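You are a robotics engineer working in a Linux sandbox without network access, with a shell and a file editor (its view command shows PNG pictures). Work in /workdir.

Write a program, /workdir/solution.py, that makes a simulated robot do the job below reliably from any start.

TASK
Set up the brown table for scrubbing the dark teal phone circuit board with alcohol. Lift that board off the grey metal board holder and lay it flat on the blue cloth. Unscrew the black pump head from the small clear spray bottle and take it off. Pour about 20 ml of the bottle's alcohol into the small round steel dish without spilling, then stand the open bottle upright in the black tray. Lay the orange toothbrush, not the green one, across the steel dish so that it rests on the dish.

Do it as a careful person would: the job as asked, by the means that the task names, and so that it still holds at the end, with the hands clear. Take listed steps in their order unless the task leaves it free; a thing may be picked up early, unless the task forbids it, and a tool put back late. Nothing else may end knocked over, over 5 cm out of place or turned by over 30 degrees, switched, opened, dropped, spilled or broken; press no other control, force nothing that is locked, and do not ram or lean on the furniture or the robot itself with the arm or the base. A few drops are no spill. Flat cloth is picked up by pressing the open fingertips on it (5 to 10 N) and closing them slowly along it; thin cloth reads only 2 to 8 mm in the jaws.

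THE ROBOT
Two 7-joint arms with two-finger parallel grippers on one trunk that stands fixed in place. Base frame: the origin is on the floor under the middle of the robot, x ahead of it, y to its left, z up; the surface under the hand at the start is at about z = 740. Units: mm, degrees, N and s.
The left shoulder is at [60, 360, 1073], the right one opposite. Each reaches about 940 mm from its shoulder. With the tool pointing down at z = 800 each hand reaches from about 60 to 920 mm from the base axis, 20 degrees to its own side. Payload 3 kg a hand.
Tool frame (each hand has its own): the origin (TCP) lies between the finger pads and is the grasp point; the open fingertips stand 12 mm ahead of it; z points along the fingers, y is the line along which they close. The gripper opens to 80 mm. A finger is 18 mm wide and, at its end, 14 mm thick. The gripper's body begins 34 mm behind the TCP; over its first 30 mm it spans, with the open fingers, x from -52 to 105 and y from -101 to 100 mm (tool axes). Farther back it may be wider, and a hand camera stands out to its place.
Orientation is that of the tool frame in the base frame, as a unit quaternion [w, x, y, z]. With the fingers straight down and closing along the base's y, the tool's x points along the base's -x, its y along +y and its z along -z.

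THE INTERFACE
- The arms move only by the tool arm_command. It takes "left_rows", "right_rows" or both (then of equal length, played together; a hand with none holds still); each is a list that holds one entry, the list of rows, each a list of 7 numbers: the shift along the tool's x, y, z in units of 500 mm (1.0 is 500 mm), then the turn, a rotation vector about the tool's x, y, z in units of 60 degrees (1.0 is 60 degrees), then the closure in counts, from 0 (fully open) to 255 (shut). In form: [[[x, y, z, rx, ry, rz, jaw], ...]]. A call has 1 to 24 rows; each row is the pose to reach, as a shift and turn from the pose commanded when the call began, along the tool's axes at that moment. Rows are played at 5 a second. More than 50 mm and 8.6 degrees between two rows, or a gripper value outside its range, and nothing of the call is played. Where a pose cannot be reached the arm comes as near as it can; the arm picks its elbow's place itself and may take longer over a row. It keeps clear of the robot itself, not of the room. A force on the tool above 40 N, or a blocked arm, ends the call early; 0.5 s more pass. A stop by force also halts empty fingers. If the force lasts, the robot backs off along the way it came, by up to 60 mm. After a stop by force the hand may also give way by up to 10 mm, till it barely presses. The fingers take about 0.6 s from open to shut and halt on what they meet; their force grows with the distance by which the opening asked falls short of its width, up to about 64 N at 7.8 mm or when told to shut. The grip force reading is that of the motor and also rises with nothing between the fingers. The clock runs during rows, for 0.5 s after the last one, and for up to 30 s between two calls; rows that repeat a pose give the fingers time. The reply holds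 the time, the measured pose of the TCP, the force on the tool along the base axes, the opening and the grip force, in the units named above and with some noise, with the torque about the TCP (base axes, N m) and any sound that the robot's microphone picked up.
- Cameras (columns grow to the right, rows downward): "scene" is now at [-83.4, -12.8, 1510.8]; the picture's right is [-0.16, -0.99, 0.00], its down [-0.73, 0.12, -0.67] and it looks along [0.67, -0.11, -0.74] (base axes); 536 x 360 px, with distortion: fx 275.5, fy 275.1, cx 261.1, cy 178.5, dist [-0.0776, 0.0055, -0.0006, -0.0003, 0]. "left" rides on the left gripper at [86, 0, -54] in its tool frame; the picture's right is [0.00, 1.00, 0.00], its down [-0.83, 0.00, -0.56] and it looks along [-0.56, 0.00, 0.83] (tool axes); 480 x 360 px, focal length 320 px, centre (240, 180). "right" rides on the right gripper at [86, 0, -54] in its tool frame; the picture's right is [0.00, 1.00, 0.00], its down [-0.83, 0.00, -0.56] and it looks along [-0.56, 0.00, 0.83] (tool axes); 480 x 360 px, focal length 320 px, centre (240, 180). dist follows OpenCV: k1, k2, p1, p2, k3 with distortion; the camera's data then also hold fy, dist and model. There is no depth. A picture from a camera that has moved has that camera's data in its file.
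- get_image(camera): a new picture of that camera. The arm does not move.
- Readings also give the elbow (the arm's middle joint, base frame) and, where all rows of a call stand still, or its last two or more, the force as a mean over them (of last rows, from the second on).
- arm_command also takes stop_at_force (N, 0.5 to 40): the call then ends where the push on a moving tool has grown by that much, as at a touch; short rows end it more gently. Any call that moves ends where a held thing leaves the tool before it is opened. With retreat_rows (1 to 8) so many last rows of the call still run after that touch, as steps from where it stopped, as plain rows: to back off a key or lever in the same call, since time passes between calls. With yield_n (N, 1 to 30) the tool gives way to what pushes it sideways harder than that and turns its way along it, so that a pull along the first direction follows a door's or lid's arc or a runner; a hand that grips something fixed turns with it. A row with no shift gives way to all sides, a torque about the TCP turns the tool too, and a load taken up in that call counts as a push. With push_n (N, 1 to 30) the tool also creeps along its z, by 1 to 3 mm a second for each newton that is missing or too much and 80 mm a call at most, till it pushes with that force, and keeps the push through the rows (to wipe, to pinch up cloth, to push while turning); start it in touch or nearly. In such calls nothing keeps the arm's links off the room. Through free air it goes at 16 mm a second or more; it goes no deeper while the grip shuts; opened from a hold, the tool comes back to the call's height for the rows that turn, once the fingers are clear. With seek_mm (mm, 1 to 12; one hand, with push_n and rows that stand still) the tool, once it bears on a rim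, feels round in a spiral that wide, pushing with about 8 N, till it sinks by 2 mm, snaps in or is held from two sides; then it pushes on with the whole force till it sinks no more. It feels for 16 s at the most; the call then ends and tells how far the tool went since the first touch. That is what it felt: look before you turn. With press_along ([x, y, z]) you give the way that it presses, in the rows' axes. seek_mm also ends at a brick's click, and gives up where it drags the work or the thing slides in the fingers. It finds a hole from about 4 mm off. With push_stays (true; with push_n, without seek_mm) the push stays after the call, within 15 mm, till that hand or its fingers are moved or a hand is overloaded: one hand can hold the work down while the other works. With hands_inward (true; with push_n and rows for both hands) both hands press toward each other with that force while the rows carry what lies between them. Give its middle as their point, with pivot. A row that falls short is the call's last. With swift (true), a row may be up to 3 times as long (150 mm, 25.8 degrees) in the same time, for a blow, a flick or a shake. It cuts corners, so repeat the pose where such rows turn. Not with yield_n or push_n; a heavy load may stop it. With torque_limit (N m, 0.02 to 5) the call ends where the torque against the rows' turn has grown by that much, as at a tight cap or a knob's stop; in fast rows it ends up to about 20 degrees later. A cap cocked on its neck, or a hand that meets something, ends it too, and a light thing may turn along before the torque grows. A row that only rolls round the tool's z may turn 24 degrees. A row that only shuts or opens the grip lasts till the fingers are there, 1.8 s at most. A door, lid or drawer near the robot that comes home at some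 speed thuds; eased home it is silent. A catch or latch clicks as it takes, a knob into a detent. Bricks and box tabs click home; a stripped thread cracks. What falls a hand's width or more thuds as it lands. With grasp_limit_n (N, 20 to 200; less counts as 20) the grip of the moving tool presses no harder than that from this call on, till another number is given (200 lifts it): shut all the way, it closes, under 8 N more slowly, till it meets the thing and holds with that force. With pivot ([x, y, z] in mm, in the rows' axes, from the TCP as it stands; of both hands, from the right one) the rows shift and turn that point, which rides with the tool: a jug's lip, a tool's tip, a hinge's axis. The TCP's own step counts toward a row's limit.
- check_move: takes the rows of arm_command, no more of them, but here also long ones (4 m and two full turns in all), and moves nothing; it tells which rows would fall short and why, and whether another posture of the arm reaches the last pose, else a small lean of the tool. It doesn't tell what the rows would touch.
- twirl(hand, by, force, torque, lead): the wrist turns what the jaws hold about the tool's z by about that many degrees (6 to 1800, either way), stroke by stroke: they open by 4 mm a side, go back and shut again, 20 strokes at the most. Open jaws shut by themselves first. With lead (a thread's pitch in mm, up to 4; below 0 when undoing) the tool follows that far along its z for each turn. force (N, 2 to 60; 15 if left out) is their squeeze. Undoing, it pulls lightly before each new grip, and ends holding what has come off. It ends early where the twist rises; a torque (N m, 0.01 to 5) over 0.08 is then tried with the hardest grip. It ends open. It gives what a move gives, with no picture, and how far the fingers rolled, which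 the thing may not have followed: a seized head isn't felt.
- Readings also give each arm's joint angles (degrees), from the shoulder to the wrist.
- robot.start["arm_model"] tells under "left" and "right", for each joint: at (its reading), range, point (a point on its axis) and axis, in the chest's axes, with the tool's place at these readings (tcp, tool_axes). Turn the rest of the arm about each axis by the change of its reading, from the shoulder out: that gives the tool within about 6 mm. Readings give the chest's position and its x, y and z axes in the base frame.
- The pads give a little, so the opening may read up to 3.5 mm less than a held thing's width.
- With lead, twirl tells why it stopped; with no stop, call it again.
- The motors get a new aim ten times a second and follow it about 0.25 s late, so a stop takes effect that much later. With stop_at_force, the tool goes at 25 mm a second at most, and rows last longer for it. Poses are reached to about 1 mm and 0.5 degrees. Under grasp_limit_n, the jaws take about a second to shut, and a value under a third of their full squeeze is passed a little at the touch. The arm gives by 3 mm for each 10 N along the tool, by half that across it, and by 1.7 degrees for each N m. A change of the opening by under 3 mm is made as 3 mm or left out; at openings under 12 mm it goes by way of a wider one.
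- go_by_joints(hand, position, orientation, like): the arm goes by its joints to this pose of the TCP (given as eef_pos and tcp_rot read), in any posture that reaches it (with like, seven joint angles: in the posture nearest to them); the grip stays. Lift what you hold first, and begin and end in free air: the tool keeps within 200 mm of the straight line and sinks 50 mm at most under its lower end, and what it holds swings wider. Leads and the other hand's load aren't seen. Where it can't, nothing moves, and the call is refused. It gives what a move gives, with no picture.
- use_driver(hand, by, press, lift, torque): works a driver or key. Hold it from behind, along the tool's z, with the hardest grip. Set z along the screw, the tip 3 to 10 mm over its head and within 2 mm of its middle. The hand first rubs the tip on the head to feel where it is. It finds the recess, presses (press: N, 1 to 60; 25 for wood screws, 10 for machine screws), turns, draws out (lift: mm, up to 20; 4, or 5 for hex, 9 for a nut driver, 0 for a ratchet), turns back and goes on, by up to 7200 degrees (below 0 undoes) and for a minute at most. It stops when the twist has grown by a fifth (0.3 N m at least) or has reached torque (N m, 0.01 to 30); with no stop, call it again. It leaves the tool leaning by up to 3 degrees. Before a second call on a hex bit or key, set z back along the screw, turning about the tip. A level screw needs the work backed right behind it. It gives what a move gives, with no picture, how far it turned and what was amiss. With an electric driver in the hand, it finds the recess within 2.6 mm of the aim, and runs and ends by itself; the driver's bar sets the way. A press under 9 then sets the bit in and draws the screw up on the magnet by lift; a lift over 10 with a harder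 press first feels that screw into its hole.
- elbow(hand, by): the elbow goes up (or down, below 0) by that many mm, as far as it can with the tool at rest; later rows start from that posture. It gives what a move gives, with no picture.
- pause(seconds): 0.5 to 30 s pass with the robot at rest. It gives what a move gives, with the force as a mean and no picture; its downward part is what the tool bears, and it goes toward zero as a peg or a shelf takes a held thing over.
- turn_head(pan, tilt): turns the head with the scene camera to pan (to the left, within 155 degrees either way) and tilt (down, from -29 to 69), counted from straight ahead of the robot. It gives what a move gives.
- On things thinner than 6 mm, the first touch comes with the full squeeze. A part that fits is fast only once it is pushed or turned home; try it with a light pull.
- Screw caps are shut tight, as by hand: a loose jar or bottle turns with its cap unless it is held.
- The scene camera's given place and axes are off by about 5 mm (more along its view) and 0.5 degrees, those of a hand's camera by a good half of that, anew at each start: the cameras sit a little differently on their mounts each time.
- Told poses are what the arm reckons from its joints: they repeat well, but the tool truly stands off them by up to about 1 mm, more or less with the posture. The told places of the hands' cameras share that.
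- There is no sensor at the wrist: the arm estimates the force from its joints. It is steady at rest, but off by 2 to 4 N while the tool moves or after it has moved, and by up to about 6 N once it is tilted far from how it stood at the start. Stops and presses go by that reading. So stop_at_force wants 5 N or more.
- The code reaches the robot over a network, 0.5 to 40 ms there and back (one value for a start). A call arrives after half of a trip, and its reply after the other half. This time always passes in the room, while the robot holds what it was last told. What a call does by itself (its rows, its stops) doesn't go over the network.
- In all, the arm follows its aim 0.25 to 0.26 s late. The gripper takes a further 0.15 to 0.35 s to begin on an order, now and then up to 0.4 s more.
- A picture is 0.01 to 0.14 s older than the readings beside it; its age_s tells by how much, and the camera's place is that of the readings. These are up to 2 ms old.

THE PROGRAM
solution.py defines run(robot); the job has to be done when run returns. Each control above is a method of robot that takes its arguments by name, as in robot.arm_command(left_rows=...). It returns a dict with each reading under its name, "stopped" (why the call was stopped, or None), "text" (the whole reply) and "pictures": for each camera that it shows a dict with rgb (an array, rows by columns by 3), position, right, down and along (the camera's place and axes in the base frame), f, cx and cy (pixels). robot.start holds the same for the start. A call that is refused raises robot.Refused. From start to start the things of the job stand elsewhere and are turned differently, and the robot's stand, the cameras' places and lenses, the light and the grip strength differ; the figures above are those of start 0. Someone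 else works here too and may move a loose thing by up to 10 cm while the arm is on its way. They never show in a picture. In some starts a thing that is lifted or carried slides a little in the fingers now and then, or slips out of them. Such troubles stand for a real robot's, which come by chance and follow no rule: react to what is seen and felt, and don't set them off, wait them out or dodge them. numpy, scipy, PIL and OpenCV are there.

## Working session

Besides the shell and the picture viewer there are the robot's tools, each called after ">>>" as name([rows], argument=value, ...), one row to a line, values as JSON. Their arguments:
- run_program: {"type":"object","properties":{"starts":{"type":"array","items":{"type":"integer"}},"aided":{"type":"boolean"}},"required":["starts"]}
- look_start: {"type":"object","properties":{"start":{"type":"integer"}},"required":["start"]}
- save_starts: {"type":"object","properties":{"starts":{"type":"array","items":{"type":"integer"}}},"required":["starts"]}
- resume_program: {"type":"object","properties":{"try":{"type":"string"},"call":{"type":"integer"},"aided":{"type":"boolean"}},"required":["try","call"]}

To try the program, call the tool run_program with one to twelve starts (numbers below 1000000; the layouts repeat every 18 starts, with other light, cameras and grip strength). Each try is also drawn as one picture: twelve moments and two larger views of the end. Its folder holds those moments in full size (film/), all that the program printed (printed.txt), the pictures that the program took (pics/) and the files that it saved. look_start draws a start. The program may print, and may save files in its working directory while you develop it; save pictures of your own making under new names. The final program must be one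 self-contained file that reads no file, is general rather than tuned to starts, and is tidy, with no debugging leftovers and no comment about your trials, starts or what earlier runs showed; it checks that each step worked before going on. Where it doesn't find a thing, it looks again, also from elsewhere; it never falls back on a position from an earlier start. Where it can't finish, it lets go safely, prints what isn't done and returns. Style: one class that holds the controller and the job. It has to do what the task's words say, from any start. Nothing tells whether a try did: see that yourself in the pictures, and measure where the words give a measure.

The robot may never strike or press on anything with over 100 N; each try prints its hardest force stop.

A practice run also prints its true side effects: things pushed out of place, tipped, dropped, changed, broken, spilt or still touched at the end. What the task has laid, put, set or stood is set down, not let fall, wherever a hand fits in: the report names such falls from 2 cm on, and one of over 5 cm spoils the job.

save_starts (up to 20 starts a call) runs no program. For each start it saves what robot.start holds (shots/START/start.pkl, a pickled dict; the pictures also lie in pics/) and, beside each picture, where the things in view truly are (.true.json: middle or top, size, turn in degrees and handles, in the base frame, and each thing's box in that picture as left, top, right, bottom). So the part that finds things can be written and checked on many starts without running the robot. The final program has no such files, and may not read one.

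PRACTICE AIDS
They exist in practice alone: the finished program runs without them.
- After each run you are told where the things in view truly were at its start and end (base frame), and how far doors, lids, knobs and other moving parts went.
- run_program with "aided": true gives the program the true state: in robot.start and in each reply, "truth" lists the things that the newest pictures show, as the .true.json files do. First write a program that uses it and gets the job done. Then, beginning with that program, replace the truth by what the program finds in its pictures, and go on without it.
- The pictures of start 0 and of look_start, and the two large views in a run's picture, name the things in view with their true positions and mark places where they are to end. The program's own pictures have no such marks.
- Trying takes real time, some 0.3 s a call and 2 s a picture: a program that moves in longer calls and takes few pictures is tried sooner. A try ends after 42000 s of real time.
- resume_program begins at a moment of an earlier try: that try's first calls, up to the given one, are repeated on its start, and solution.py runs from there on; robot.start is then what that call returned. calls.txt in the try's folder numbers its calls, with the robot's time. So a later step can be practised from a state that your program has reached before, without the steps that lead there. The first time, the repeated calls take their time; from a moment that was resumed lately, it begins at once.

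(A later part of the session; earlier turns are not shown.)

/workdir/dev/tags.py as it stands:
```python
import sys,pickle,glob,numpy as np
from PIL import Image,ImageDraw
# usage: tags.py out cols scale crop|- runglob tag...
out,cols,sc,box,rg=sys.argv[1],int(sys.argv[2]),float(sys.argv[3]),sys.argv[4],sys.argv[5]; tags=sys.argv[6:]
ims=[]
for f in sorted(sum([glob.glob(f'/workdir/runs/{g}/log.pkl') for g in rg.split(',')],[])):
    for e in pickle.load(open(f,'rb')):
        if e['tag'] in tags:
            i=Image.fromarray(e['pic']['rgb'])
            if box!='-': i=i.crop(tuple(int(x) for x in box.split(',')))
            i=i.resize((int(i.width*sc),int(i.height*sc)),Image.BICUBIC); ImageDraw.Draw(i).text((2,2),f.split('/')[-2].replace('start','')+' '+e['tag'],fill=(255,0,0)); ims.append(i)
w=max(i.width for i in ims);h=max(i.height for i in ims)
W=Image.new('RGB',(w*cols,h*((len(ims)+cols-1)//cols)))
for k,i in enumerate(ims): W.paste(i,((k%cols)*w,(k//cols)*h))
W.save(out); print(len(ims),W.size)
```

>>> run_program(starts=[2,3,4,5,6,7], aided=true)

```text
start 2: the program ran to its end; ended at 228 s after 150 calls; force stops 0; side effects: none; picture: runs/013_start2/film.png
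truly, at the start (base frame, mm): phone mainboard middle [605.0, 250.0, 766.0], turned -90.0 degrees; microfibre cloth middle [753.0, -52.0, 743.0], its own corners [[655.0, 41.0, 743.0], [659.0, -145.0, 743.0], [845.0, -142.0, 743.0], [841.0, 43.0, 743.0]], 100% lying open; small spray bottle middle [584.0, -100.0, 792.0], turned -90.0 degrees; steel parts dish middle [420.0, 161.0, 749.0], turned -44.0 degrees; black board tray top [896.0, -299.0, 744.0], turned -174.0 degrees; toothbrush middle [429.0, -263.0, 748.0], turned -160.0 degrees; spray button middle [584.0, -100.0, 865.0], slid to -0.0 (shut 0.0, open 4.0); spray pump head middle [584.0, -100.0, 800.0], turned -90.0 degrees; chip clamp lever middle [553.0, 233.0, 757.0], turned to 0.0 degrees (shut 0.0, open 80.0); right holder jaw middle [605.0, 221.0, 757.0], slid to 0.0 (shut -4.0, open 16.0); circuit board holder middle [585.0, 250.0, 752.0], turned -90.0 degrees; chip clamp slider middle [557.0, 295.0, 757.0], slid to 0.0 (shut 0.0, open 20.0); left holder jaw middle [605.0, 279.0, 757.0], slid to 0.0 (shut -4.0, open 16.0); holder screw knob middle [605.0, 293.0, 751.0], turned to 0.0 degrees (shut -480.0, open 1920.0); flat precision screwdriver middle [806.0, 94.0, 746.0], turned 14.0 degrees; cross precision screwdriver middle [821.0, 140.0, 746.0], turned -6.0 degrees
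truly, at the end (base frame, mm): phone mainboard middle [760.0, -56.0, 747.0], turned -32.0 degrees; microfibre cloth middle [753.0, -51.0, 743.0], its own corners [[657.0, 39.0, 743.0], [659.0, -144.0, 743.0], [840.0, -139.0, 743.0], [842.0, 44.0, 743.0]], 100% lying open; small spray bottle middle [897.0, -300.0, 796.0], turned -71.0 degrees; steel parts dish middle [420.0, 161.0, 749.0], turned -44.0 degrees; black board tray top [896.0, -299.0, 744.0], turned -174.0 degrees; toothbrush middle [412.0, 150.0, 761.0], turned -125.0 degrees; left holder jaw middle [605.0, 279.0, 757.0], slid to 0.0 (shut -4.0, open 16.0); holder screw knob middle [605.0, 293.0, 751.0], turned to 0.0 degrees (shut -480.0, open 1920.0); circuit board holder middle [585.0, 250.0, 752.0], turned -90.0 degrees; right holder jaw middle [605.0, 221.0, 757.0], slid to -0.0 (shut -4.0, open 16.0)
truly, parts that move: spray button slides from 0 (shut) to 4 (open) mm: -0 at the start, -0 to -0 on the way, -0 at the end; chip clamp lever turns from 0 (shut) to 80 (open) degrees: 0 at the start, 0 to 0 on the way, 0 at the end; right holder jaw slides from -4 (shut) to 16 (open) mm: 0 at the start, 0 to 0 on the way, -0 at the end; chip clamp slider slides from 0 (shut) to 20 (open) mm: 0 at the start, 0 to 0 on the way, 0 at the end; left holder jaw slides from -4 (shut) to 16 (open) mm: 0 at the start, 0 to 0 on the way, 0 at the end; holder screw knob turns from -480 (shut) to 1920 (open) degrees: 0 at the start, 0 to 0 on the way, 0 at the end; cleaner lid turns from 0 (shut) to 105 (open) degrees: -0 at the start, -0 to -0 on the way, -0 at the end; stencil tin lid turns from 0 (shut) to 110 (open) degrees: -0 at the start, -0 to -0 on the way, -0 at the end
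6 259 805] 36.7 R[ 404 -396 1104] 50.3 | 
tilt 88.87554888674937
[158.4] poured left L[444 251 774] 36.7 R[ 404 -396 1103] 50.3 | bottle [441 238 782] y-81.0 t62
[166.5] left_held left L[559 -30 885] 36.7 R[ 404 -396 1103] 50.3 | bottle [560 -28 901] y-88.0 t8
[169.2] neck_far right L[559 -30 885] 36.7 R[ 530  -26 1013] 55.1 | 
[170.5] neck_near right L[559 -30 885] 36.7 R[543 -27 956] 55.1 | 
[172.0] neck_pre right L[561 -28 883] 36.7 R[559 -30 923] 55.1 | bottle [561 -26 898] y-88.0 t9
neck gap 37.7 [-79.2, -35.8, 116.7, 127.5, 29.2, 21.9, 30.6]
[177.8] neck_held right L[588 132 885] 79.6 R[559 -31 920] 36.7 | bottle [561 -31 894] y-85.0 t1
[178.8] level1 left L[589 132 965] 79.6 R[560 -31 919] 36.7 | 
[179.5] level1 left L[589 132 953] 79.6 R[559 -31 920] 36.7 | 
tray 0 4.173277062723258 20.0
[190.3] tray_far right L[ 400  399 1101] 79.6 R[ 896 -299  918] 36.7 | bottle [ 898 -299  893] y-71.0 t1
tray 0 4.173277062723258 20.0
[191.2] tray_near right L[ 399  399 1101] 79.6 R[ 896 -301  860] 36.7 | bottle [ 898 -300  834] y-71.0 t1
SHORT right stopped in row 7 (right hand): the force on the tool changed by as much as was asked; the  [ 896.7 -300.7  821.5] [ 896. -299.  814.]
bottle down 821.5
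[197.0] tray_done right L[ 400  399 1101] 79.6 R[ 870 -302  875] 54.7 | bottle [ 897 -300  796] y-71.0 t0
[201.8] brush_far right L[ 399  399 1102] 79.6 R[ 357 -277  926] 54.7 | 
[203.2] brush_near right L[ 399  398 1102] 79.6 R[ 440 -260  824] 39.8 | 
[204.3] brush_pre right L[ 399  399 1102] 79.6 R[ 439 -260  769] 39.8 | 
brush gap 12.2 [ 439.7 -260.6  754.2]
[209.7] brush_held right L[ 400  398 1101] 79.6 R[ 439 -261  779] 12.2 | toothbrush [ 430 -264  773] y-161.0 t0
[211.6] brush_held right L[ 400  399 1101] 79.6 R[ 439 -260  901] 12.2 | toothbrush [ 430 -264  895] y-160.0 t0
[214.5] brushdish_far right L[ 399  399 1101] 79.6 R[417 159 902] 12.2 | toothbrush [411 151 896] y-125.0 t0
[215.4] brushdish_near right L[ 400  399 1102] 79.6 R[418 158 823] 12.2 | toothbrush [412 150 817] y-125.0 t0
SHORT right stopped in row 8 (right hand): the force on the tool changed by as much as was asked; the  [418.  159.2 770.4] [420. 161. 764.]
brush down 16.899999999999977
[222.8] brush_done right L[ 400  399 1101] 79.6 R[419 161 900] 30.3 | toothbrush [412 150 761] y-125.0 t6
reset right [-46.6 -47.   33.6 148.6  24.6  74.3 -29.6]
goj right [399.7, -399.8, 1100.2] [-6.7, -38.9, 0.0, 150.3, 0.1, 68.4, -6.6] None
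[228.1] end scene L[ 400  399 1101] 79.6 R[ 399 -399 1100] 30.3 |

start 3: the program ran to its end; ended at 234 s after 150 calls; force stops 0; side effects: none; picture: runs/013_start3/film.png
truly, at the start (base frame, mm): phone mainboard middle [602.0, 300.0, 766.0], turned -90.0 degrees; microfibre cloth middle [753.0, -2.0, 743.0], its own corners [[655.0, 91.0, 743.0], [659.0, -95.0, 743.0], [845.0, -92.0, 743.0], [841.0, 93.0, 743.0]], 100% lying open; small spray bottle middle [581.0, -50.0, 792.0], turned -90.0 degrees; steel parts dish middle [489.0, 145.0, 749.0], turned 89.0 degrees; black board tray top [949.0, -224.0, 744.0], turned 64.0 degrees; toothbrush middle [471.0, -257.0, 748.0], turned -110.0 degrees; spray button middle [581.0, -50.0, 865.0], slid to -0.0 (shut 0.0, open 4.0); spray pump head middle [581.0, -50.0, 800.0], turned -90.0 degrees; chip clamp lever middle [550.0, 283.0, 757.0], turned to 0.0 degrees (shut 0.0, open 80.0); right holder jaw middle [602.0, 271.0, 757.0], slid to 0.0 (shut -4.0, open 16.0); circuit board holder middle [582.0, 300.0, 752.0], turned -90.0 degrees; left holder jaw middle [602.0, 329.0, 757.0], slid to 0.0 (shut -4.0, open 16.0); chip clamp slider middle [554.0, 345.0, 757.0], slid to 0.0 (shut 0.0, open 20.0); holder screw knob middle [602.0, 343.0, 751.0], turned to 0.0 degrees (shut -480.0, open 1920.0); flat precision screwdriver middle [806.0, 144.0, 746.0], turned 14.0 degrees; cross precision screwdriver middle [821.0, 190.0, 746.0], turned -6.0 degrees
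truly, at the end (base frame, mm): phone mainboard middle [760.0, -5.0, 747.0], turned -28.0 degrees; microfibre cloth middle [752.0, -1.0, 743.0], its own corners [[657.0, 89.0, 743.0], [659.0, -95.0, 743.0], [841.0, -89.0, 743.0], [841.0, 94.0, 743.0]], 100% lying open; small spray bottle middle [918.0, -230.0, 796.0], turned -68.0 degrees; steel parts dish middle [489.0, 145.0, 749.0], turned 89.0 degrees; toothbrush middle [453.0, -204.0, 748.0], turned -110.0 degrees; left holder jaw middle [602.0, 329.0, 757.0], slid to 0.0 (shut -4.0, open 16.0); holder screw knob middle [602.0, 343.0, 751.0], turned to -0.0 degrees (shut -480.0, open 1920.0); circuit board holder middle [582.0, 300.0, 752.0], turned -90.0 degrees; right holder jaw middle [602.0, 271.0, 757.0], slid to -0.0 (shut -4.0, open 16.0)
truly, parts that move: spray button slides from 0 (shut) to 4 (open) mm: -0 at the start, -0 to -0 on the way, -0 at the end; chip clamp lever turns from 0 (shut) to 80 (open) degrees: 0 at the start, 0 to 0 on the way, 0 at the end; right holder jaw slides from -4 (shut) to 16 (open) mm: 0 at the start, 0 to 0 on the way, -0 at the end; left holder jaw slides from -4 (shut) to 16 (open) mm: 0 at the start, 0 to 0 on the way, 0 at the end; chip clamp slider slides from 0 (shut) to 20 (open) mm: 0 at the start, 0 to 0 on the way, 0 at the end; holder screw knob turns from -480 (shut) to 1920 (open) degrees: 0 at the start, 0 to 0 on the way, -0 at the end; cleaner lid turns from 0 (shut) to 105 (open) degrees: -0 at the start, -0 to -0 on the way, -0 at the end; stencil tin lid turns from 0 (shut) to 110 (open) degrees: -0 at the start, -0 to -0 on the way, -0 at the end
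 -0.2, 68.2, -6.6] None
[145.4] prepour scene L[559 -29 885] 36.0 R[ 400 -400 1099] 50.0 | 
pour az (98.75, -75, np.float64(69.16269830209468), np.float64(18.750978333527314))
[152.5] dish_left left L[457 260 857] 36.0 R[ 400 -400 1099] 50.0 | bottle [461 248 866] y-54.0 t55
[153.8] dish_left2 left L[462 243 802] 36.0 R[ 400 -400 1099] 50.0 | bottle [466 230 810] y-51.0 t60
[153.8] pour scene L[462 243 802] 36.0 R[ 400 -400 1099] 50.0 | 
tilt 88.67227465357622
[160.8] poured left L[464 234 771] 36.0 R[ 400 -400 1099] 50.0 | bottle [468 221 776] y-42.0 t70
[168.5] left_held left L[559 -29 885] 36.0 R[ 400 -400 1099] 50.0 | bottle [559 -31 900] y-87.0 t0
[171.2] neck_far right L[559 -29 885] 36.0 R[ 531  -24 1016] 55.2 | 
[172.6] neck_near right L[559 -29 884] 36.0 R[543 -27 958] 55.2 | 
[174.1] neck_pre right L[560 -28 884] 36.0 R[560 -30 924] 54.8 | bottle [560 -29 899] y-87.0 t1
neck gap 36.8 [-2.5, 20.1, 38.0, 124.3, -58.4, 34.0, 90.2]
[182.1] neck_held right L[588 133 883] 80.0 R[560 -30 923] 36.8 | bottle [560 -31 903] y-87.0 t0
[183.0] level1 left L[588 133 963] 80.0 R[560 -29 923] 36.8 | 
[183.7] level1 left L[587 133 951] 80.0 R[559 -29 924] 36.8 | 
tray 30 8.697725568106017 15.85213284237166
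[195.2] tray_far right L[ 399  401 1096] 80.0 R[ 919 -228  920] 36.8 | bottle [ 918 -230  899] y-68.0 t0
tray 30 8.697725568106017 15.85213284237166
[196.2] tray_near right L[ 399  401 1096] 80.0 R[ 919 -227  859] 36.8 | bottle [ 919 -229  839] y-68.0 t0
bottle down 817.2
[203.1] tray_done right L[ 400  401 1096] 80.0 R[ 894 -232  868] 54.8 | bottle [ 918 -230  796] y-68.0 t0
[207.7] brush_far right L[ 400  401 1096] 80.0 R[ 400 -269  925] 54.8 | 
[210.2] brush_near right L[ 400  401 1096] 80.0 R[ 474 -245  823] 39.8 | 
[211.3] brush_pre right L[ 399  401 1096] 80.0 R[ 475 -246  768] 39.8 | toothbrush [ 453 -204  748] y-110.0 t0
SHORT right stopped in row 2 (right hand): the force on the tool changed by as much as was asked; the  [ 475.  -246.1  767.8] [ 475. -246.  754.]
brush gap 0.0 [ 475.2 -245.6  767.4]
[215.8] brush_held right L[ 400  401 1096] 80.0 R[ 474 -245  778] 0.0 | 
[217.7] brush_held right L[ 400  401 1096] 80.0 R[ 475 -245  899] 0.0 | 
[221.0] brushdish_far right L[ 400  401 1096] 80.0 R[487 144 917] 0.0 | 
[222.6] brushdish_near right L[ 399  401 1096] 80.0 R[487 145 837] 0.0 | 
brush down 11.900000000000091
[230.4] brush_done right L[ 400  401 1096] 80.0 R[487 144 900] 30.0 | 
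[233.9] end scene L[ 400  402 1096] 80.0 R[ 400 -400 1099] 30.0 |

start 4: the program ran to its end; ended at 235 s after 152 calls; force stops 0; side effects: none; picture: runs/013_start4/film.png
truly, at the start (base frame, mm): phone mainboard middle [636.0, 250.0, 766.0], turned -90.0 degrees; microfibre cloth middle [803.0, -52.0, 743.0], its own corners [[705.0, 41.0, 743.0], [709.0, -145.0, 743.0], [895.0, -142.0, 743.0], [891.0, 43.0, 743.0]], 100% lying open; small spray bottle middle [615.0, -100.0, 792.0], turned -90.0 degrees; steel parts dish middle [486.0, -112.0, 749.0], turned 62.0 degrees; black board tray top [892.0, -281.0, 744.0], turned 29.0 degrees; toothbrush middle [607.0, -413.0, 748.0], turned -156.0 degrees; right holder jaw middle [636.0, 221.0, 757.0], slid to 0.0 (shut -4.0, open 16.0); spray button middle [615.0, -100.0, 865.0], slid to -0.0 (shut 0.0, open 4.0); left holder jaw middle [636.0, 279.0, 757.0], slid to 0.0 (shut -4.0, open 16.0); circuit board holder middle [616.0, 250.0, 752.0], turned -90.0 degrees; holder screw knob middle [636.0, 293.0, 751.0], turned to 0.0 degrees (shut -480.0, open 1920.0); spray pump head middle [615.0, -100.0, 800.0], turned -90.0 degrees; chip clamp slider middle [588.0, 295.0, 757.0], slid to 0.0 (shut 0.0, open 20.0); flat precision screwdriver middle [856.0, 94.0, 746.0], turned 14.0 degrees; cross precision screwdriver middle [871.0, 140.0, 746.0], turned -6.0 degrees; cotton swab middle [826.0, 268.0, 742.0], turned -96.0 degrees
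truly, at the end (base frame, mm): phone mainboard middle [802.0, -53.0, 747.0], turned -29.0 degrees; microfibre cloth middle [801.0, -53.0, 743.0], its own corners [[705.0, 37.0, 743.0], [708.0, -146.0, 743.0], [891.0, -139.0, 743.0], [889.0, 43.0, 743.0]], 100% lying open; small spray bottle middle [891.0, -281.0, 796.0], turned -72.0 degrees; steel parts dish middle [486.0, -112.0, 749.0], turned 62.0 degrees; black board tray top [892.0, -281.0, 744.0], turned 29.0 degrees; toothbrush middle [590.0, -360.0, 748.0], turned -152.0 degrees; chip clamp slider middle [588.0, 295.0, 757.0], slid to 0.0 (shut 0.0, open 20.0); spray button middle [562.0, -227.0, 753.0], slid to -0.0 (shut 0.0, open 4.0); spray pump head middle [626.0, -226.0, 753.0], turned -90.0 degrees; left holder jaw middle [636.0, 279.0, 757.0], slid to -0.0 (shut -4.0, open 16.0); holder screw knob middle [636.0, 293.0, 751.0], turned to -0.0 degrees (shut -480.0, open 1920.0); circuit board holder middle [616.0, 250.0, 752.0], turned -90.0 degrees
truly, parts that move: right holder jaw slides from -4 (shut) to 16 (open) mm: 0 at the start, 0 to 0 on the way, -0 at the end; spray button slides from 0 (shut) to 4 (open) mm: -0 at the start, -0 to -0 on the way, -0 at the end; left holder jaw slides from -4 (shut) to 16 (open) mm: 0 at the start, 0 to 0 on the way, -0 at the end; holder screw knob turns from -480 (shut) to 1920 (open) degrees: 0 at the start, 0 to 0 on the way, -0 at the end; chip clamp slider slides from 0 (shut) to 20 (open) mm: 0 at the start, 0 to 0 on the way, 0 at the end; cleaner lid turns from 0 (shut) to 105 (open) degrees: -0 at the start, -0 to -0 on the way, -0 at the end; chip clamp lever turns from 0 (shut) to 80 (open) degrees: 0 at the start, 0 to 0 on the way, 0 at the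 end; stencil tin lid turns from 0 (shut) to 110 (open) degrees: -0 at the start, -0 to -0 on the way, -0 at the end
67] y-84.0 t55
[152.6] dish_left2 left L[512 -13 804] 36.1 R[ 400 -400 1100] 50.1 | bottle [509 -26 811] y-81.0 t60
[152.6] pour scene L[512 -13 804] 36.1 R[ 400 -400 1100] 50.1 | 
tilt 89.1544824644825
[159.8] poured left L[510 -21 773] 36.0 R[ 399 -400 1099] 50.1 | bottle [506 -36 778] y-72.0 t70
[165.5] left_held left L[560 -29 885] 36.0 R[ 399 -400 1100] 50.1 | bottle [559 -31 900] y-87.0 t0
[168.3] neck_far right L[560 -29 884] 36.0 R[ 530  -24 1016] 55.2 | 
[169.7] neck_near right L[560 -29 884] 36.0 R[542 -26 959] 55.2 | 
[171.2] neck_pre right L[561 -27 883] 36.0 R[560 -29 924] 54.7 | bottle [560 -28 898] y-87.0 t1
neck gap 37.0 [-2.7, 20.2, 38.3, 124.2, -58.7, 34.2, 90.2]
[177.4] neck_held right L[588 133 885] 79.9 R[560 -30 923] 37.0 | bottle [559 -30 901] y-87.0 t0
[178.6] level1 left L[588 132 965] 79.9 R[560 -29 923] 37.0 | 
[179.3] level1 left L[588 133 952] 79.9 R[560 -30 922] 37.0 | 
reset left [-36.3 -43.1  25.3 149.8  17.9  71.3 -22.9]
goj left [400.1, 399.9, 1100.1] [-6.7, -38.6, 0.0, 150.2, -0.1, 68.5, -6.4] None
tray 0 5.424082519384145 20.0
[192.2] tray_far right L[ 400  399 1100] 79.9 R[ 892 -280  921] 37.0 | bottle [ 892 -280  899] y-72.0 t0
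tray 0 5.424082519384145 20.0
[193.9] tray_near right L[ 399  400 1100] 79.9 R[ 892 -281  860] 37.0 | bottle [ 891 -281  838] y-72.0 t0
SHORT right stopped in row 8 (right hand): the force on the tool changed by as much as was asked; the  [ 892.2 -281.   818.4] [ 892. -281.  814.]
bottle down 818.4
[200.7] tray_done right L[ 400  399 1099] 79.9 R[ 867 -283  872] 54.9 | bottle [ 891 -281  796] y-72.0 t0
[205.0] brush_far right L[ 400  399 1099] 79.9 R[ 536 -426  923] 54.9 | 
[206.4] brush_near right L[ 399  399 1100] 79.9 R[ 617 -408  821] 39.9 | 
[207.5] brush_pre right L[ 399  400 1099] 79.9 R[ 618 -408  767] 39.9 | toothbrush [ 590 -360  748] y-152.0 t0
brush gap 0.0 [ 617.9 -408.9  752.6]
[213.5] brush_held right L[ 400  400 1099] 79.9 R[ 617 -408  777] 0.0 | 
[215.5] brush_held right L[ 399  400 1099] 79.9 R[ 617 -409  898] 0.0 | 
[218.0] brushdish_far right L[ 399  400 1099] 79.9 R[ 485 -113  901] 0.0 | 
[218.9] brushdish_near right L[ 399  400 1100] 79.9 R[ 484 -112  822] 0.0 | 
brush down 10.700000000000045
[226.8] brush_done right L[ 399  400 1099] 79.9 R[ 485 -112  899] 30.0 | 
reset right [-130.7   57.4  135.   147.8  -36.5   81.8   26.7]
goj right [399.7, -400.8, 1100.6] [-6.9, -38.6, 0.1, 150.1, 0.0, 68.7, -6.5] None
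[234.8] end scene L[ 399  399 1099] 79.9 R[ 399 -400 1100] 30.0 |

start 5: the program ran to its end; ended at 240 s after 151 calls; force stops 0; side effects: spilled 5 ml or g; something was spilt; picture: runs/013_start5/film.png
truly, at the start (base frame, mm): phone mainboard middle [571.0, 289.0, 766.0], turned -90.0 degrees; microfibre cloth middle [753.0, 48.0, 743.0], its own corners [[655.0, 141.0, 743.0], [659.0, -45.0, 743.0], [845.0, -42.0, 743.0], [841.0, 143.0, 743.0]], 100% lying open; small spray bottle middle [550.0, -61.0, 792.0], turned -90.0 degrees; steel parts dish middle [400.0, 93.0, 749.0], turned 84.0 degrees; black board tray top [933.0, -184.0, 744.0], turned -157.0 degrees; toothbrush middle [504.0, -201.0, 748.0], turned -167.0 degrees; right holder jaw middle [571.0, 260.0, 757.0], slid to 0.0 (shut -4.0, open 16.0); left holder jaw middle [571.0, 318.0, 757.0], slid to 0.0 (shut -4.0, open 16.0); holder screw knob middle [571.0, 332.0, 751.0], turned to 0.0 degrees (shut -480.0, open 1920.0); circuit board holder middle [551.0, 289.0, 752.0], turned -90.0 degrees; spray button middle [550.0, -61.0, 865.0], slid to -0.0 (shut 0.0, open 4.0); spray pump head middle [550.0, -61.0, 800.0], turned -90.0 degrees; cleaner lid middle [809.0, -440.0, 856.0], turned to -0.0 degrees (shut 0.0, open 105.0); cross precision screwdriver middle [821.0, 240.0, 746.0], turned -6.0 degrees; flat precision screwdriver middle [806.0, 194.0, 746.0], turned 14.0 degrees; cotton swab middle [776.0, 368.0, 742.0], turned -96.0 degrees
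truly, at the end (base frame, mm): phone mainboard middle [761.0, 44.0, 747.0], turned -25.0 degrees; microfibre cloth middle [752.0, 48.0, 743.0], its own corners [[656.0, 139.0, 743.0], [659.0, -45.0, 743.0], [841.0, -39.0, 743.0], [841.0, 144.0, 743.0]], 100% lying open; small spray bottle middle [919.0, -186.0, 796.0], turned -66.0 degrees; steel parts dish middle [400.0, 93.0, 749.0], turned 84.0 degrees; black board tray top [933.0, -184.0, 744.0], turned -157.0 degrees; toothbrush middle [573.0, -216.0, 748.0], turned -168.0 degrees; chip clamp slider middle [523.0, 334.0, 757.0], slid to 0.0 (shut 0.0, open 20.0); left holder jaw middle [571.0, 318.0, 757.0], slid to 0.0 (shut -4.0, open 16.0); holder screw knob middle [571.0, 332.0, 751.0], turned to 0.0 degrees (shut -480.0, open 1920.0); circuit board holder middle [551.0, 289.0, 752.0], turned -90.0 degrees; right holder jaw middle [571.0, 260.0, 757.0], slid to 0.0 (shut -4.0, open 16.0)
truly, parts that move: right holder jaw slides from -4 (shut) to 16 (open) mm: 0 at the start, 0 to 0 on the way, 0 at the end; left holder jaw slides from -4 (shut) to 16 (open) mm: 0 at the start, 0 to 0 on the way, 0 at the end; holder screw knob turns from -480 (shut) to 1920 (open) degrees: 0 at the start, 0 to 0 on the way, 0 at the end; spray button slides from 0 (shut) to 4 (open) mm: -0 at the start, -0 to -0 on the way, -0 at the end; cleaner lid turns from 0 (shut) to 105 (open) degrees: -0 at the start, -0 to -0 on the way, -0 at the end; cleaner start button slides from 0 (shut) to 2 (open) mm: -0 at the start, -0 to -0 on the way, -0 at the end; chip clamp slider slides from 0 (shut) to 20 (open) mm: 0 at the start, 0 to 0 on the way, 0 at the end; chip clamp lever turns from 0 (shut) to 80 (open) degrees: 0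 at the start, 0 to 0 on the way, 0 at the end
 L[426 190 803] 36.1 R[ 400 -400 1099] 50.2 | bottle [423 179 810] y-81.0 t60
[157.8] pour scene L[426 190 803] 36.1 R[ 400 -400 1099] 50.2 | 
tilt 88.6024774680349
[164.8] poured left L[424 182 770] 36.1 R[ 400 -400 1099] 50.2 | bottle [421 169 776] y-73.0 t70
[173.4] left_held left L[560 -30 882] 36.1 R[ 400 -400 1099] 50.2 | bottle [561 -30 897] y-88.0 t0
[176.1] neck_far right L[560 -30 882] 36.1 R[ 530  -24 1016] 55.2 | 
[177.5] neck_near right L[560 -30 882] 36.1 R[543 -26 959] 55.2 | 
[179.0] neck_pre right L[560 -29 881] 36.1 R[560 -30 924] 55.0 | 
neck gap 36.9 [-2.9, 20.2, 38.4, 124.3, -58.7, 33.9, 90.4]
[185.0] neck_held right L[588 131 882] 79.9 R[560 -30 922] 36.9 | bottle [561 -30 898] y-88.0 t0
[186.1] level1 left L[589 132 962] 79.9 R[560 -30 922] 36.9 | 
[187.5] level1 left L[589 133 951] 79.9 R[560 -30 922] 36.9 | 
tray 15 11.398254460126822 8.47489159857983
[198.8] tray_far right L[ 399  400 1096] 79.9 R[ 918 -186  920] 36.9 | bottle [ 919 -187  895] y-66.0 t0
tray 15 11.398254460126822 8.47489159857983
[199.8] tray_near right L[ 399  400 1096] 79.9 R[ 918 -185  861] 36.9 | bottle [ 919 -186  837] y-66.0 t0
SHORT right stopped in row 8 (right hand): the force on the tool changed by as much as was asked; the  [ 918.2 -186.3  820.7] [ 918. -187.  814.]
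bottle down 820.7
[205.7] tray_done right L[ 399  401 1096] 79.9 R[ 893 -191  874] 54.9 | bottle [ 919 -186  796] y-66.0 t0
[210.3] brush_far right L[ 399  401 1096] 79.9 R[ 433 -214  925] 54.9 | 
[212.1] brush_near right L[ 399  401 1096] 79.9 R[ 515 -199  823] 39.9 | 
[213.2] brush_pre right L[ 399  400 1096] 79.9 R[ 515 -198  768] 39.9 | toothbrush [ 570 -216  748] y-167.0 t0
SHORT right stopped in row 2 (right hand): the force on the tool changed by as much as was asked; the  [ 515.6 -199.   767.7] [ 516. -198.  754.]
brush gap 0.0 [ 515.8 -199.1  768. ]
[218.0] brush_held right L[ 399  400 1096] 79.9 R[ 515 -199  778] 0.0 | toothbrush [ 573 -216  748] y-168.0 t0
[219.9] brush_held right L[ 399  400 1096] 79.9 R[ 516 -198  900] 0.0 | 
[222.3] brushdish_far right L[ 399  401 1096] 79.9 R[400  92 917] 0.0 | 
[223.9] brushdish_near right L[ 399  401 1096] 79.9 R[400  92 838] 0.0 | 
brush down 12.299999999999955
[231.7] brush_done right L[ 399  400 1096] 79.9 R[400  91 901] 30.0 | 
reset right [-126.2   60.8  132.6  146.9  -39.6   84.9   29.8]
goj right [400.3, -400.0, 1100.6] [-6.7, -38.5, -0.1, 150.0, 0.1, 68.7, -6.9] None
[240.1] end scene L[ 399  400 1096] 79.9 R[ 400 -400 1100] 30.0 |

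start 6: the program ran to its end; ended at 247 s after 152 calls; force stops 0; side effects: none; picture: runs/013_start6/film.png
truly, at the start (base frame, mm): phone mainboard middle [525.0, 300.0, 766.0], turned -90.0 degrees; microfibre cloth middle [753.0, -2.0, 743.0], its own corners [[655.0, 91.0, 743.0], [659.0, -95.0, 743.0], [845.0, -92.0, 743.0], [841.0, 93.0, 743.0]], 100% lying open; small spray bottle middle [504.0, -50.0, 792.0], turned -90.0 degrees; steel parts dish middle [516.0, 164.0, 749.0], turned 123.0 degrees; black board tray top [842.0, -221.0, 744.0], turned 80.0 degrees; toothbrush middle [517.0, -180.0, 748.0], turned 102.0 degrees; spray pump head middle [504.0, -50.0, 800.0], turned -90.0 degrees; right holder jaw middle [525.0, 271.0, 757.0], slid to 0.0 (shut -4.0, open 16.0); chip clamp lever middle [473.0, 283.0, 757.0], turned to 0.0 degrees (shut 0.0, open 80.0); circuit board holder middle [505.0, 300.0, 752.0], turned -90.0 degrees; left holder jaw middle [525.0, 329.0, 757.0], slid to 0.0 (shut -4.0, open 16.0); chip clamp slider middle [477.0, 345.0, 757.0], slid to 0.0 (shut 0.0, open 20.0); holder screw knob middle [525.0, 343.0, 751.0], turned to 0.0 degrees (shut -480.0, open 1920.0); board tray middle [842.0, -221.0, 747.0], turned 80.0 degrees; cleaner lid middle [809.0, -490.0, 856.0], turned to -0.0 degrees (shut 0.0, open 105.0); flat precision screwdriver middle [806.0, 144.0, 746.0], turned 14.0 degrees
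truly, at the end (base frame, mm): phone mainboard middle [760.0, -6.0, 747.0], turned -28.0 degrees; microfibre cloth middle [752.0, 0.0, 743.0], its own corners [[656.0, 90.0, 743.0], [659.0, -93.0, 743.0], [840.0, -87.0, 743.0], [841.0, 95.0, 743.0]], 100% lying open; small spray bottle middle [839.0, -222.0, 796.0], turned -67.0 degrees; steel parts dish middle [516.0, 164.0, 749.0], turned 123.0 degrees; black board tray top [842.0, -221.0, 744.0], turned 80.0 degrees; toothbrush middle [525.0, 175.0, 761.0], turned 49.0 degrees; left holder jaw middle [525.0, 329.0, 757.0], slid to 0.0 (shut -4.0, open 16.0); holder screw knob middle [525.0, 343.0, 751.0], turned to 0.0 degrees (shut -480.0, open 1920.0); circuit board holder middle [505.0, 300.0, 752.0], turned -90.0 degrees; right holder jaw middle [525.0, 271.0, 757.0], slid to -0.0 (shut -4.0, open 16.0)
truly, parts that move: right holder jaw slides from -4 (shut) to 16 (open) mm: 0 at the start, 0 to 0 on the way, -0 at the end; chip clamp lever turns from 0 (shut) to 80 (open) degrees: 0 at the start, 0 to 0 on the way, 0 at the end; left holder jaw slides from -4 (shut) to 16 (open) mm: 0 at the start, 0 to 0 on the way, 0 at the end; chip clamp slider slides from 0 (shut) to 20 (open) mm: 0 at the start, 0 to 0 on the way, 0 at the end; holder screw knob turns from -480 (shut) to 1920 (open) degrees: 0 at the start, 0 to 0 on the way, 0 at the end; cleaner lid turns from 0 (shut) to 105 (open) degrees: -0 at the start, -0 to -0 on the way, -0 at the end; spray button slides from 0 (shut) to 4 (open) mm: -0 at the start, -0 to -0 on the way, -0 at the end; stencil tin lid turns from 0 (shut) to 110 (open) degrees: -0 at the start, -0 to -0 on the way, -0 at the end
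float64(62.33808241148208), np.float64(50.91951611666025))
[161.3] dish_left left L[630 195 858] 36.0 R[ 400 -400 1100] 50.1 | bottle [617 192 867] y-144.0 t54
[162.8] dish_left2 left L[613 190 803] 36.0 R[ 400 -400 1100] 50.1 | bottle [599 187 811] y-141.0 t59
[162.8] pour scene L[613 190 803] 36.0 R[ 400 -400 1100] 50.1 | 
tilt 88.83462211522551
[170.3] poured left L[604 188 772] 36.0 R[ 400 -400 1100] 50.1 | bottle [590 185 777] y-132.0 t69
[181.7] left_held left L[559 -28 884] 36.0 R[ 400 -400 1100] 50.1 | bottle [558 -30 900] y-88.0 t0
[184.7] neck_far right L[559 -28 883] 36.0 R[ 531  -24 1016] 55.0 | bottle [558 -30 899] y-88.0 t1
[186.1] neck_near right L[558 -29 884] 36.0 R[542 -26 959] 55.0 | 
[187.7] neck_pre right L[559 -28 882] 36.0 R[560 -30 923] 54.9 | 
neck gap 37.0 [-2.6, 20.2, 38.3, 124.2, -58.5, 34.3, 89.9]
[194.1] neck_held right L[587 133 883] 80.0 R[559 -29 922] 37.0 | bottle [557 -29 899] y-87.0 t1
[195.2] level1 left L[588 133 964] 80.0 R[559 -29 922] 37.0 | 
[196.0] level1 left L[588 133 951] 80.0 R[559 -30 922] 37.0 | 
tray 0 10.079019678372067 20.0
[207.3] tray_far right L[ 399  402 1098] 80.0 R[ 842 -220  919] 37.0 | bottle [ 839 -221  897] y-67.0 t1
tray 0 10.079019678372067 20.0
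[208.3] tray_near right L[ 399  401 1098] 80.0 R[ 842 -220  859] 37.0 | bottle [ 840 -221  837] y-67.0 t1
SHORT right stopped in row 8 (right hand): the force on the tool changed by as much as was asked; the  [ 841.7 -221.   818.9] [ 842. -221.  814.]
bottle down 818.9
[214.8] tray_done right L[ 399  401 1097] 80.0 R[ 816 -225  872] 54.9 | bottle [ 839 -222  796] y-67.0 t0
[219.1] brush_far right L[ 400  402 1097] 80.0 R[ 445 -192  924] 54.9 | 
[222.5] brush_near right L[ 399  402 1097] 80.0 R[ 520 -191  823] 39.6 | 
[223.7] brush_pre right L[ 399  402 1098] 80.0 R[ 519 -192  767] 39.6 | 
brush gap 12.4 [ 520.3 -191.5  753.1]
[229.6] brush_held right L[ 399  402 1097] 80.0 R[ 519 -191  777] 12.4 | toothbrush [ 518 -179  773] y102.0 t0
[231.6] brush_held right L[ 399  401 1097] 80.0 R[ 519 -192  899] 12.4 | toothbrush [ 517 -180  894] y102.0 t0
[234.0] brushdish_far right L[ 399  401 1098] 80.0 R[516 163 903] 12.4 | toothbrush [525 173 899] y49.0 t1
[234.9] brushdish_near right L[ 399  401 1098] 80.0 R[515 164 824] 12.4 | toothbrush [524 174 819] y49.0 t1
brush down 14.100000000000023
[243.1] brush_done right L[ 400  401 1098] 80.0 R[516 163 901] 30.3 | toothbrush [525 175 761] y49.0 t6
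[246.9] end scene L[ 400  401 1098] 80.0 R[ 399 -401 1098] 30.3 |

start 7: the program ran to its end; ended at 241 s after 151 calls; force stops 1, the hardest at 40 N; side effects: spilled 5 ml or g; something was spilt; picture: runs/013_start7/film.png
truly, at the start (base frame, mm): phone mainboard middle [525.0, 300.0, 766.0], turned -90.0 degrees; microfibre cloth middle [753.0, -2.0, 743.0], its own corners [[655.0, 91.0, 743.0], [659.0, -95.0, 743.0], [845.0, -92.0, 743.0], [841.0, 93.0, 743.0]], 100% lying open; small spray bottle middle [504.0, -50.0, 792.0], turned -90.0 degrees; steel parts dish middle [640.0, 247.0, 749.0], turned 52.0 degrees; black board tray top [757.0, -193.0, 744.0], turned -90.0 degrees; toothbrush middle [595.0, -5.0, 748.0], turned 70.0 degrees; spray button middle [504.0, -50.0, 865.0], slid to -0.0 (shut 0.0, open 4.0); spray pump head middle [504.0, -50.0, 800.0], turned -90.0 degrees; right holder jaw middle [525.0, 271.0, 757.0], slid to 0.0 (shut -4.0, open 16.0); left holder jaw middle [525.0, 329.0, 757.0], slid to 0.0 (shut -4.0, open 16.0); holder screw knob middle [525.0, 343.0, 751.0], turned to 0.0 degrees (shut -480.0, open 1920.0); circuit board holder middle [505.0, 300.0, 752.0], turned -90.0 degrees; chip clamp slider middle [477.0, 345.0, 757.0], slid to 0.0 (shut 0.0, open 20.0); cotton swab middle [738.0, 379.0, 742.0], turned -138.0 degrees; cotton swab middle [776.0, 318.0, 742.0], turned -96.0 degrees; cotton swab middle [812.0, 350.0, 742.0], turned -66.0 degrees
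truly, at the end (base frame, mm): phone mainboard middle [762.0, -6.0, 747.0], turned -28.0 degrees; microfibre cloth middle [753.0, -2.0, 743.0], its own corners [[657.0, 90.0, 743.0], [659.0, -95.0, 743.0], [843.0, -91.0, 743.0], [841.0, 94.0, 743.0]], 100% lying open; small spray bottle middle [757.0, -194.0, 796.0], turned -64.0 degrees; steel parts dish middle [640.0, 247.0, 749.0], turned 52.0 degrees; black board tray top [757.0, -193.0, 744.0], turned -90.0 degrees; toothbrush middle [543.0, 17.0, 748.0], turned 79.0 degrees; chip clamp slider middle [477.0, 345.0, 757.0], slid to 0.0 (shut 0.0, open 20.0); left holder jaw middle [525.0, 329.0, 757.0], slid to 0.0 (shut -4.0, open 16.0); holder screw knob middle [525.0, 343.0, 751.0], turned to 0.0 degrees (shut -480.0, open 1920.0); circuit board holder middle [505.0, 300.0, 752.0], turned -90.0 degrees; right holder jaw middle [525.0, 271.0, 757.0], slid to 0.0 (shut -4.0, open 16.0); spray button middle [411.0, -182.0, 752.0], slid to -0.0 (shut 0.0, open 4.0); spray pump head middle [476.0, -184.0, 752.0], turned -92.0 degrees
truly, parts that move: spray button slides from 0 (shut) to 4 (open) mm: -0 at the start, -0 to -0 on the way, -0 at the end; right holder jaw slides from -4 (shut) to 16 (open) mm: 0 at the start, 0 to 0 on the way, 0 at the end; left holder jaw slides from -4 (shut) to 16 (open) mm: 0 at the start, 0 to 0 on the way, 0 at the end; holder screw knob turns from -480 (shut) to 1920 (open) degrees: 0 at the start, 0 to 0 on the way, 0 at the end; chip clamp slider slides from 0 (shut) to 20 (open) mm: 0 at the start, 0 to 0 on the way, 0 at the end; chip clamp lever turns from 0 (shut) to 80 (open) degrees: 0 at the start, 0 to 0 on the way, 0 at the end; cleaner lid turns from 0 (shut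) to 105 (open) degrees: -0 at the start, -0 to -0 on the way, -0 at the end
z (99.75, -105, np.float64(100.62692044364852), np.float64(55.09705645052908))
[154.0] dish_left left L[671 362 857] 36.0 R[ 400 -400 1100] 50.2 | bottle [668 351 865] y-85.0 t55
[155.3] dish_left2 left L[666 345 803] 36.0 R[ 400 -400 1100] 50.2 | bottle [663 333 809] y-82.0 t60
[155.3] pour scene L[666 345 803] 36.0 R[ 400 -400 1100] 50.2 | 
tilt 88.67142207998583
[162.6] poured left L[664 336 771] 36.0 R[ 400 -400 1100] 50.2 | bottle [661 324 775] y-73.0 t70
[171.5] left_held left L[559 -29 884] 36.0 R[ 400 -400 1100] 50.2 | bottle [560 -30 899] y-88.0 t0
[174.3] neck_far right L[559 -28 884] 36.0 R[ 531  -24 1016] 55.3 | 
[175.7] neck_near right L[559 -29 884] 36.0 R[543 -26 959] 55.3 | 
[177.2] neck_pre right L[560 -27 884] 36.0 R[560 -30 924] 55.1 | bottle [560 -29 898] y-88.0 t1
neck gap 37.1 [-2.8, 20.0, 38.3, 124.4, -58.2, 33.7, 89.8]
[183.4] neck_held right L[588 133 884] 79.9 R[559 -30 922] 37.1 | bottle [559 -30 899] y-88.0 t0
[184.3] level1 left L[588 133 964] 79.9 R[560 -30 922] 37.1 | 
[185.1] level1 left L[588 133 952] 79.9 R[559 -30 922] 37.1 | 
tray 0 13.473967912732688 20.0
[195.0] tray_far right L[ 401  402 1098] 79.9 R[ 757 -193  920] 37.1 | bottle [ 757 -193  897] y-64.0 t0
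tray 0 13.473967912732688 20.0
[196.0] tray_near right L[ 401  402 1098] 79.9 R[ 757 -193  859] 37.1 | bottle [ 757 -193  836] y-64.0 t0
SHORT right stopped in row 8 (right hand): the force on the tool changed by as much as was asked; the  [ 757.3 -193.2  819.5] [ 757. -193.  814.]
bottle down 819.5
[202.4] tray_done right L[ 401  402 1098] 79.9 R[ 732 -199  873] 55.1 | bottle [ 757 -194  796] y-64.0 t0
[206.0] brush_far right L[ 401  402 1098] 79.9 R[523 -17 924] 55.1 | 
[209.0] brush_near right L[ 401  402 1098] 79.9 R[590 -16 826] 39.8 | 
[210.1] brush_pre right L[ 401  402 1098] 79.9 R[590 -16 770] 39.8 | toothbrush [543  17 748] y79.0 t0
brush gap 0.0 [590.4 -15.9 755.9]
[216.0] brush_held right L[ 401  402 1098] 79.9 R[590 -15 780] 0.0 | 
[217.7] brush_held right L[ 401  402 1098] 79.9 R[589 -16 899] 0.0 | 
[220.4] brushdish_far right L[ 401  402 1098] 79.9 R[639 245 906] 0.0 | 
[222.1] brushdish_near right L[ 401  402 1098] 79.9 R[639 247 825] 0.0 | 
brush down 10.299999999999955
[230.0] brush_done right L[ 401  402 1098] 79.9 R[638 247 899] 30.1 | 
reset right [-127.8   59.5  133.9  147.5  -38.6   83.6   29.1]
goj right [399.6, -400.2, 1100.0] [-6.9, -38.6, 0.2, 150.1, -0.1, 68.6, -6.7] None
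[241.0] end scene L[ 401  402 1098] 79.9 R[ 399 -400 1100] 30.1 |
```

```bash
cd /workdir; for k in 2 3 4 5 6 7; do echo "== $k"; grep -E "SHORT|MOVED|gap|come off|pour az|spot" runs/013_start$k/printed.txt | grep -v "as much as was asked" | cut -c1-170; done; echo; sed -n 14,45p runs/013_start2/printed.txt | cut -c1-200
```

```text
== 2
board gap 49.3 [605.1 258.3 774. ]
cap gap 24.1
body gap 36.4
it has come off its thread and is still held -630.0 stopped: it has come off its thread and is still held
cap gap 24.1
spot (59.0, np.float64(514.0), -130, -30)
SHORT right  [ 404.2 -396.1 1104.1] [ 400. -400. 1100.]
pour az (99.75, -105, np.float64(78.77261888193505), np.float64(20.030993856234204))
SHORT left  [560.9 -26.2 881.2] [560. -30. 885.]
neck gap 37.7 [-79.2, -35.8, 116.7, 127.5, 29.2, 21.9, 30.6]
brush gap 12.2 [ 439.7 -260.6  754.2]
== 3
board gap 49.2 [601.6 307.8 774.5]
cap gap 24.0
body gap 36.4
it has come off its thread and is still held -630.0 stopped: it has come off its thread and is still held
cap gap 24.0
spot (59.4, np.float64(611.0), -150, -30)
pour az (98.75, -75, np.float64(69.16269830209468), np.float64(18.750978333527314))
neck gap 36.8 [-2.5, 20.1, 38.0, 124.3, -58.4, 34.0, 90.2]
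brush gap 0.0 [ 475.2 -245.6  767.4]
== 4
board gap 49.6 [636.5 258.7 773.9]
cap gap 23.9
body gap 36.3
it has come off its thread and is still held -630.0 stopped: it has come off its thread and is still held
cap gap 24.1
spot (58.4, np.float64(585.0), -230, 0)
pour az (99.75, -105, np.float64(132.27742542699193), np.float64(48.97702685942972))
neck gap 37.0 [-2.7, 20.2, 38.3, 124.2, -58.7, 34.2, 90.2]
brush gap 0.0 [ 617.9 -408.9  752.6]
== 5
board gap 49.4 [570.7 297.5 774.3]
cap gap 24.0
body gap 36.2
it has come off its thread and is still held -630.0 stopped: it has come off its thread and is still held
cap gap 24.2
spot (58.8, np.float64(480.0), -90, 0)
pour az (99.75, -105, np.float64(66.14011275657529), np.float64(20.980446927177468))
neck gap 36.9 [-2.9, 20.2, 38.4, 124.3, -58.7, 33.9, 90.4]
brush gap 0.0 [ 515.8 -199.1  768. ]
== 6
board gap 49.4 [524.7 308.  774.5]
cap gap 24.1
body gap 36.3
it has come off its thread and is still held -630.0 stopped: it has come off its thread and is still held
cap gap 24.1
spot (57.0, np.float64(434.0), -30, 30)
pour az (96.75, -165, np.float64(62.33808241148208), np.float64(50.91951611666025))
neck gap 37.0 [-2.6, 20.2, 38.3, 124.2, -58.5, 34.3, 89.9]
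brush gap 12.4 [ 520.3 -191.5  753.1]
== 7
board gap 49.1 [524.7 308.1 774.2]
cap gap 23.9
body gap 36.2
it has come off its thread and is still held -630.0 stopped: it has come off its thread and is still held
cap gap 24.1
spot (59.6, np.float64(434.0), -170, 0)
SHORT right stopped in row 6 (right hand): the force on the tool passed its limit at 40 N (the reading [ 433.2 -170.2  752.2] [ 434. -170.  748.]
pour az (99.75, -105, np.float64(100.62692044364852), np.float64(55.09705645052908))
neck gap 37.1 [-2.8, 20.0, 38.3, 124.4, -58.2, 33.7, 89.8]
brush gap 0.0 [590.4 -15.9 755.9]

[31.0] board_done left L[752 -51 848] 64.3 R[ 399 -399 1100] 79.9 | mainboard [760 -56 747] y-32.0 t0
[41.1] bottle_far right L[597 187 883] 64.3 R[ 524 -109 1002] 79.9 | 
[42.2] bottle_near right L[597 187 883] 64.3 R[584 -99 904] 59.8 | 
[44.1] bottle_pre right L[597 187 883] 64.3 R[584 -99 842] 59.8 | 
cap gap 24.1
[47.8] bottle_held right L[597 187 883] 64.3 R[ 584 -100  873] 24.1 | bottle [ 584 -100  822] y-90.0 t0; head [ 584 -100  830] y-90.0 t0
[49.5] bottle_held right L[597 187 883] 64.3 R[560 -29 950] 24.1 | bottle [560 -30 900] y-90.0 t0; head [560 -30 908] y-90.0 t0
[50.6] level0 left L[587 133 963] 64.3 R[560 -29 950] 24.1 | 
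[51.3] level0 left L[588 133 952] 64.3 R[559 -29 950] 24.1 | 
[53.3] take_near left L[570  29 883] 64.3 R[560 -29 950] 24.1 | 
body gap 36.4
[56.1] left_held left L[559 -29 883] 36.4 R[559 -29 950] 24.1 | 
it has come off its thread and is still held -630.0 stopped: it has come off its thread and is still held
[94.1] twirled right L[559 -29 884] 36.0 R[560 -30 960] 24.1 | head [560 -30 918] y-180.0 t0
[94.1] left_held left L[559 -29 884] 36.0 R[560 -30 960] 24.1 | 
SHORT right stopped in row 9 (right hand): the force on the tool changed by as much as was asked; the  [559.9 -30.3 954.1] [560. -31. 952.]
[98.6] cap_loose right L[559 -29 883] 36.0 R[559 -30 954] 59.8 | head [560 -29 911] y-179.0 t0
[-44.6, 41.5, 46.2, 116.8, 59.9, 76.1, 39.7]
[115.3] cap_side_far right L[559 -29 883] 36.0 R[ 586 -177  955] 59.8 | 
[116.5] cap_side_near right L[559 -29 883] 36.0 R[568 -79 954] 59.8 | 
cap gap 24.1
[123.7] pump_held right L[559 -29 883] 36.0 R[ 560  -30 1069] 24.1 | bottle [560 -29 898] y-88.0 t1; head [ 560  -29 1026] y-179.0 t0
spot (59.0, np.float64(514.0), -130, -30)
[131.4] pump_over right L[560 -24 880] 36.0 R[ 515 -133  829] 24.1 | bottle [561 -24 896] y-88.0 t0; head [ 553 -155  828] y-121.0 t90
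SHORT right stopped in row 4 (right hand): the force on the tool changed by as much as was asked; the  [ 513.3 -131.5  756. ] [ 514. -130.  748.]
[137.1] pump_done right L[562 -23 882] 36.7 R[ 513 -131  848] 50.3 | bottle [563 -22 897] y-87.0 t3; head [ 553 -150  753] y-120.0 t90
SHORT right  [ 404.2 -396.1 1104.1] [ 400. -400. 1100.]
[142.8] prepour scene L[561 -26 881] 36.7 R[ 404 -396 1104] 50.3 | bottle [561 -24 897] y-88.0 t8
pour az (99.75, -105, np.float64(78.77261888193505), np.float64(20.030993856234204))
SHORT left  [560.9 -26.2 881.2] [560. -30. 885.]
[150.1] dish_left left L[451 276 861] 36.7 R[ 404 -396 1103] 50.3 | bottle [448 266 872] y-88.0 t47
[151.4] dish_left2 left L[446 259 805] 36.7 R[ 404 -396 1104] 50.3 | bottle [443 248 816] y-86.0 t52
```

```bash
cd /workdir; python3 dev/tags.py pics/m1.png 12 1.5 190,60,300,300 '013_start*' level0 level1; python3 dev/tags.py pics/m2.png 6 0.66 - '013_start*' dish_left dish_left2 poured
```

```text
24 (1980, 720)
18 (1896, 711)
```

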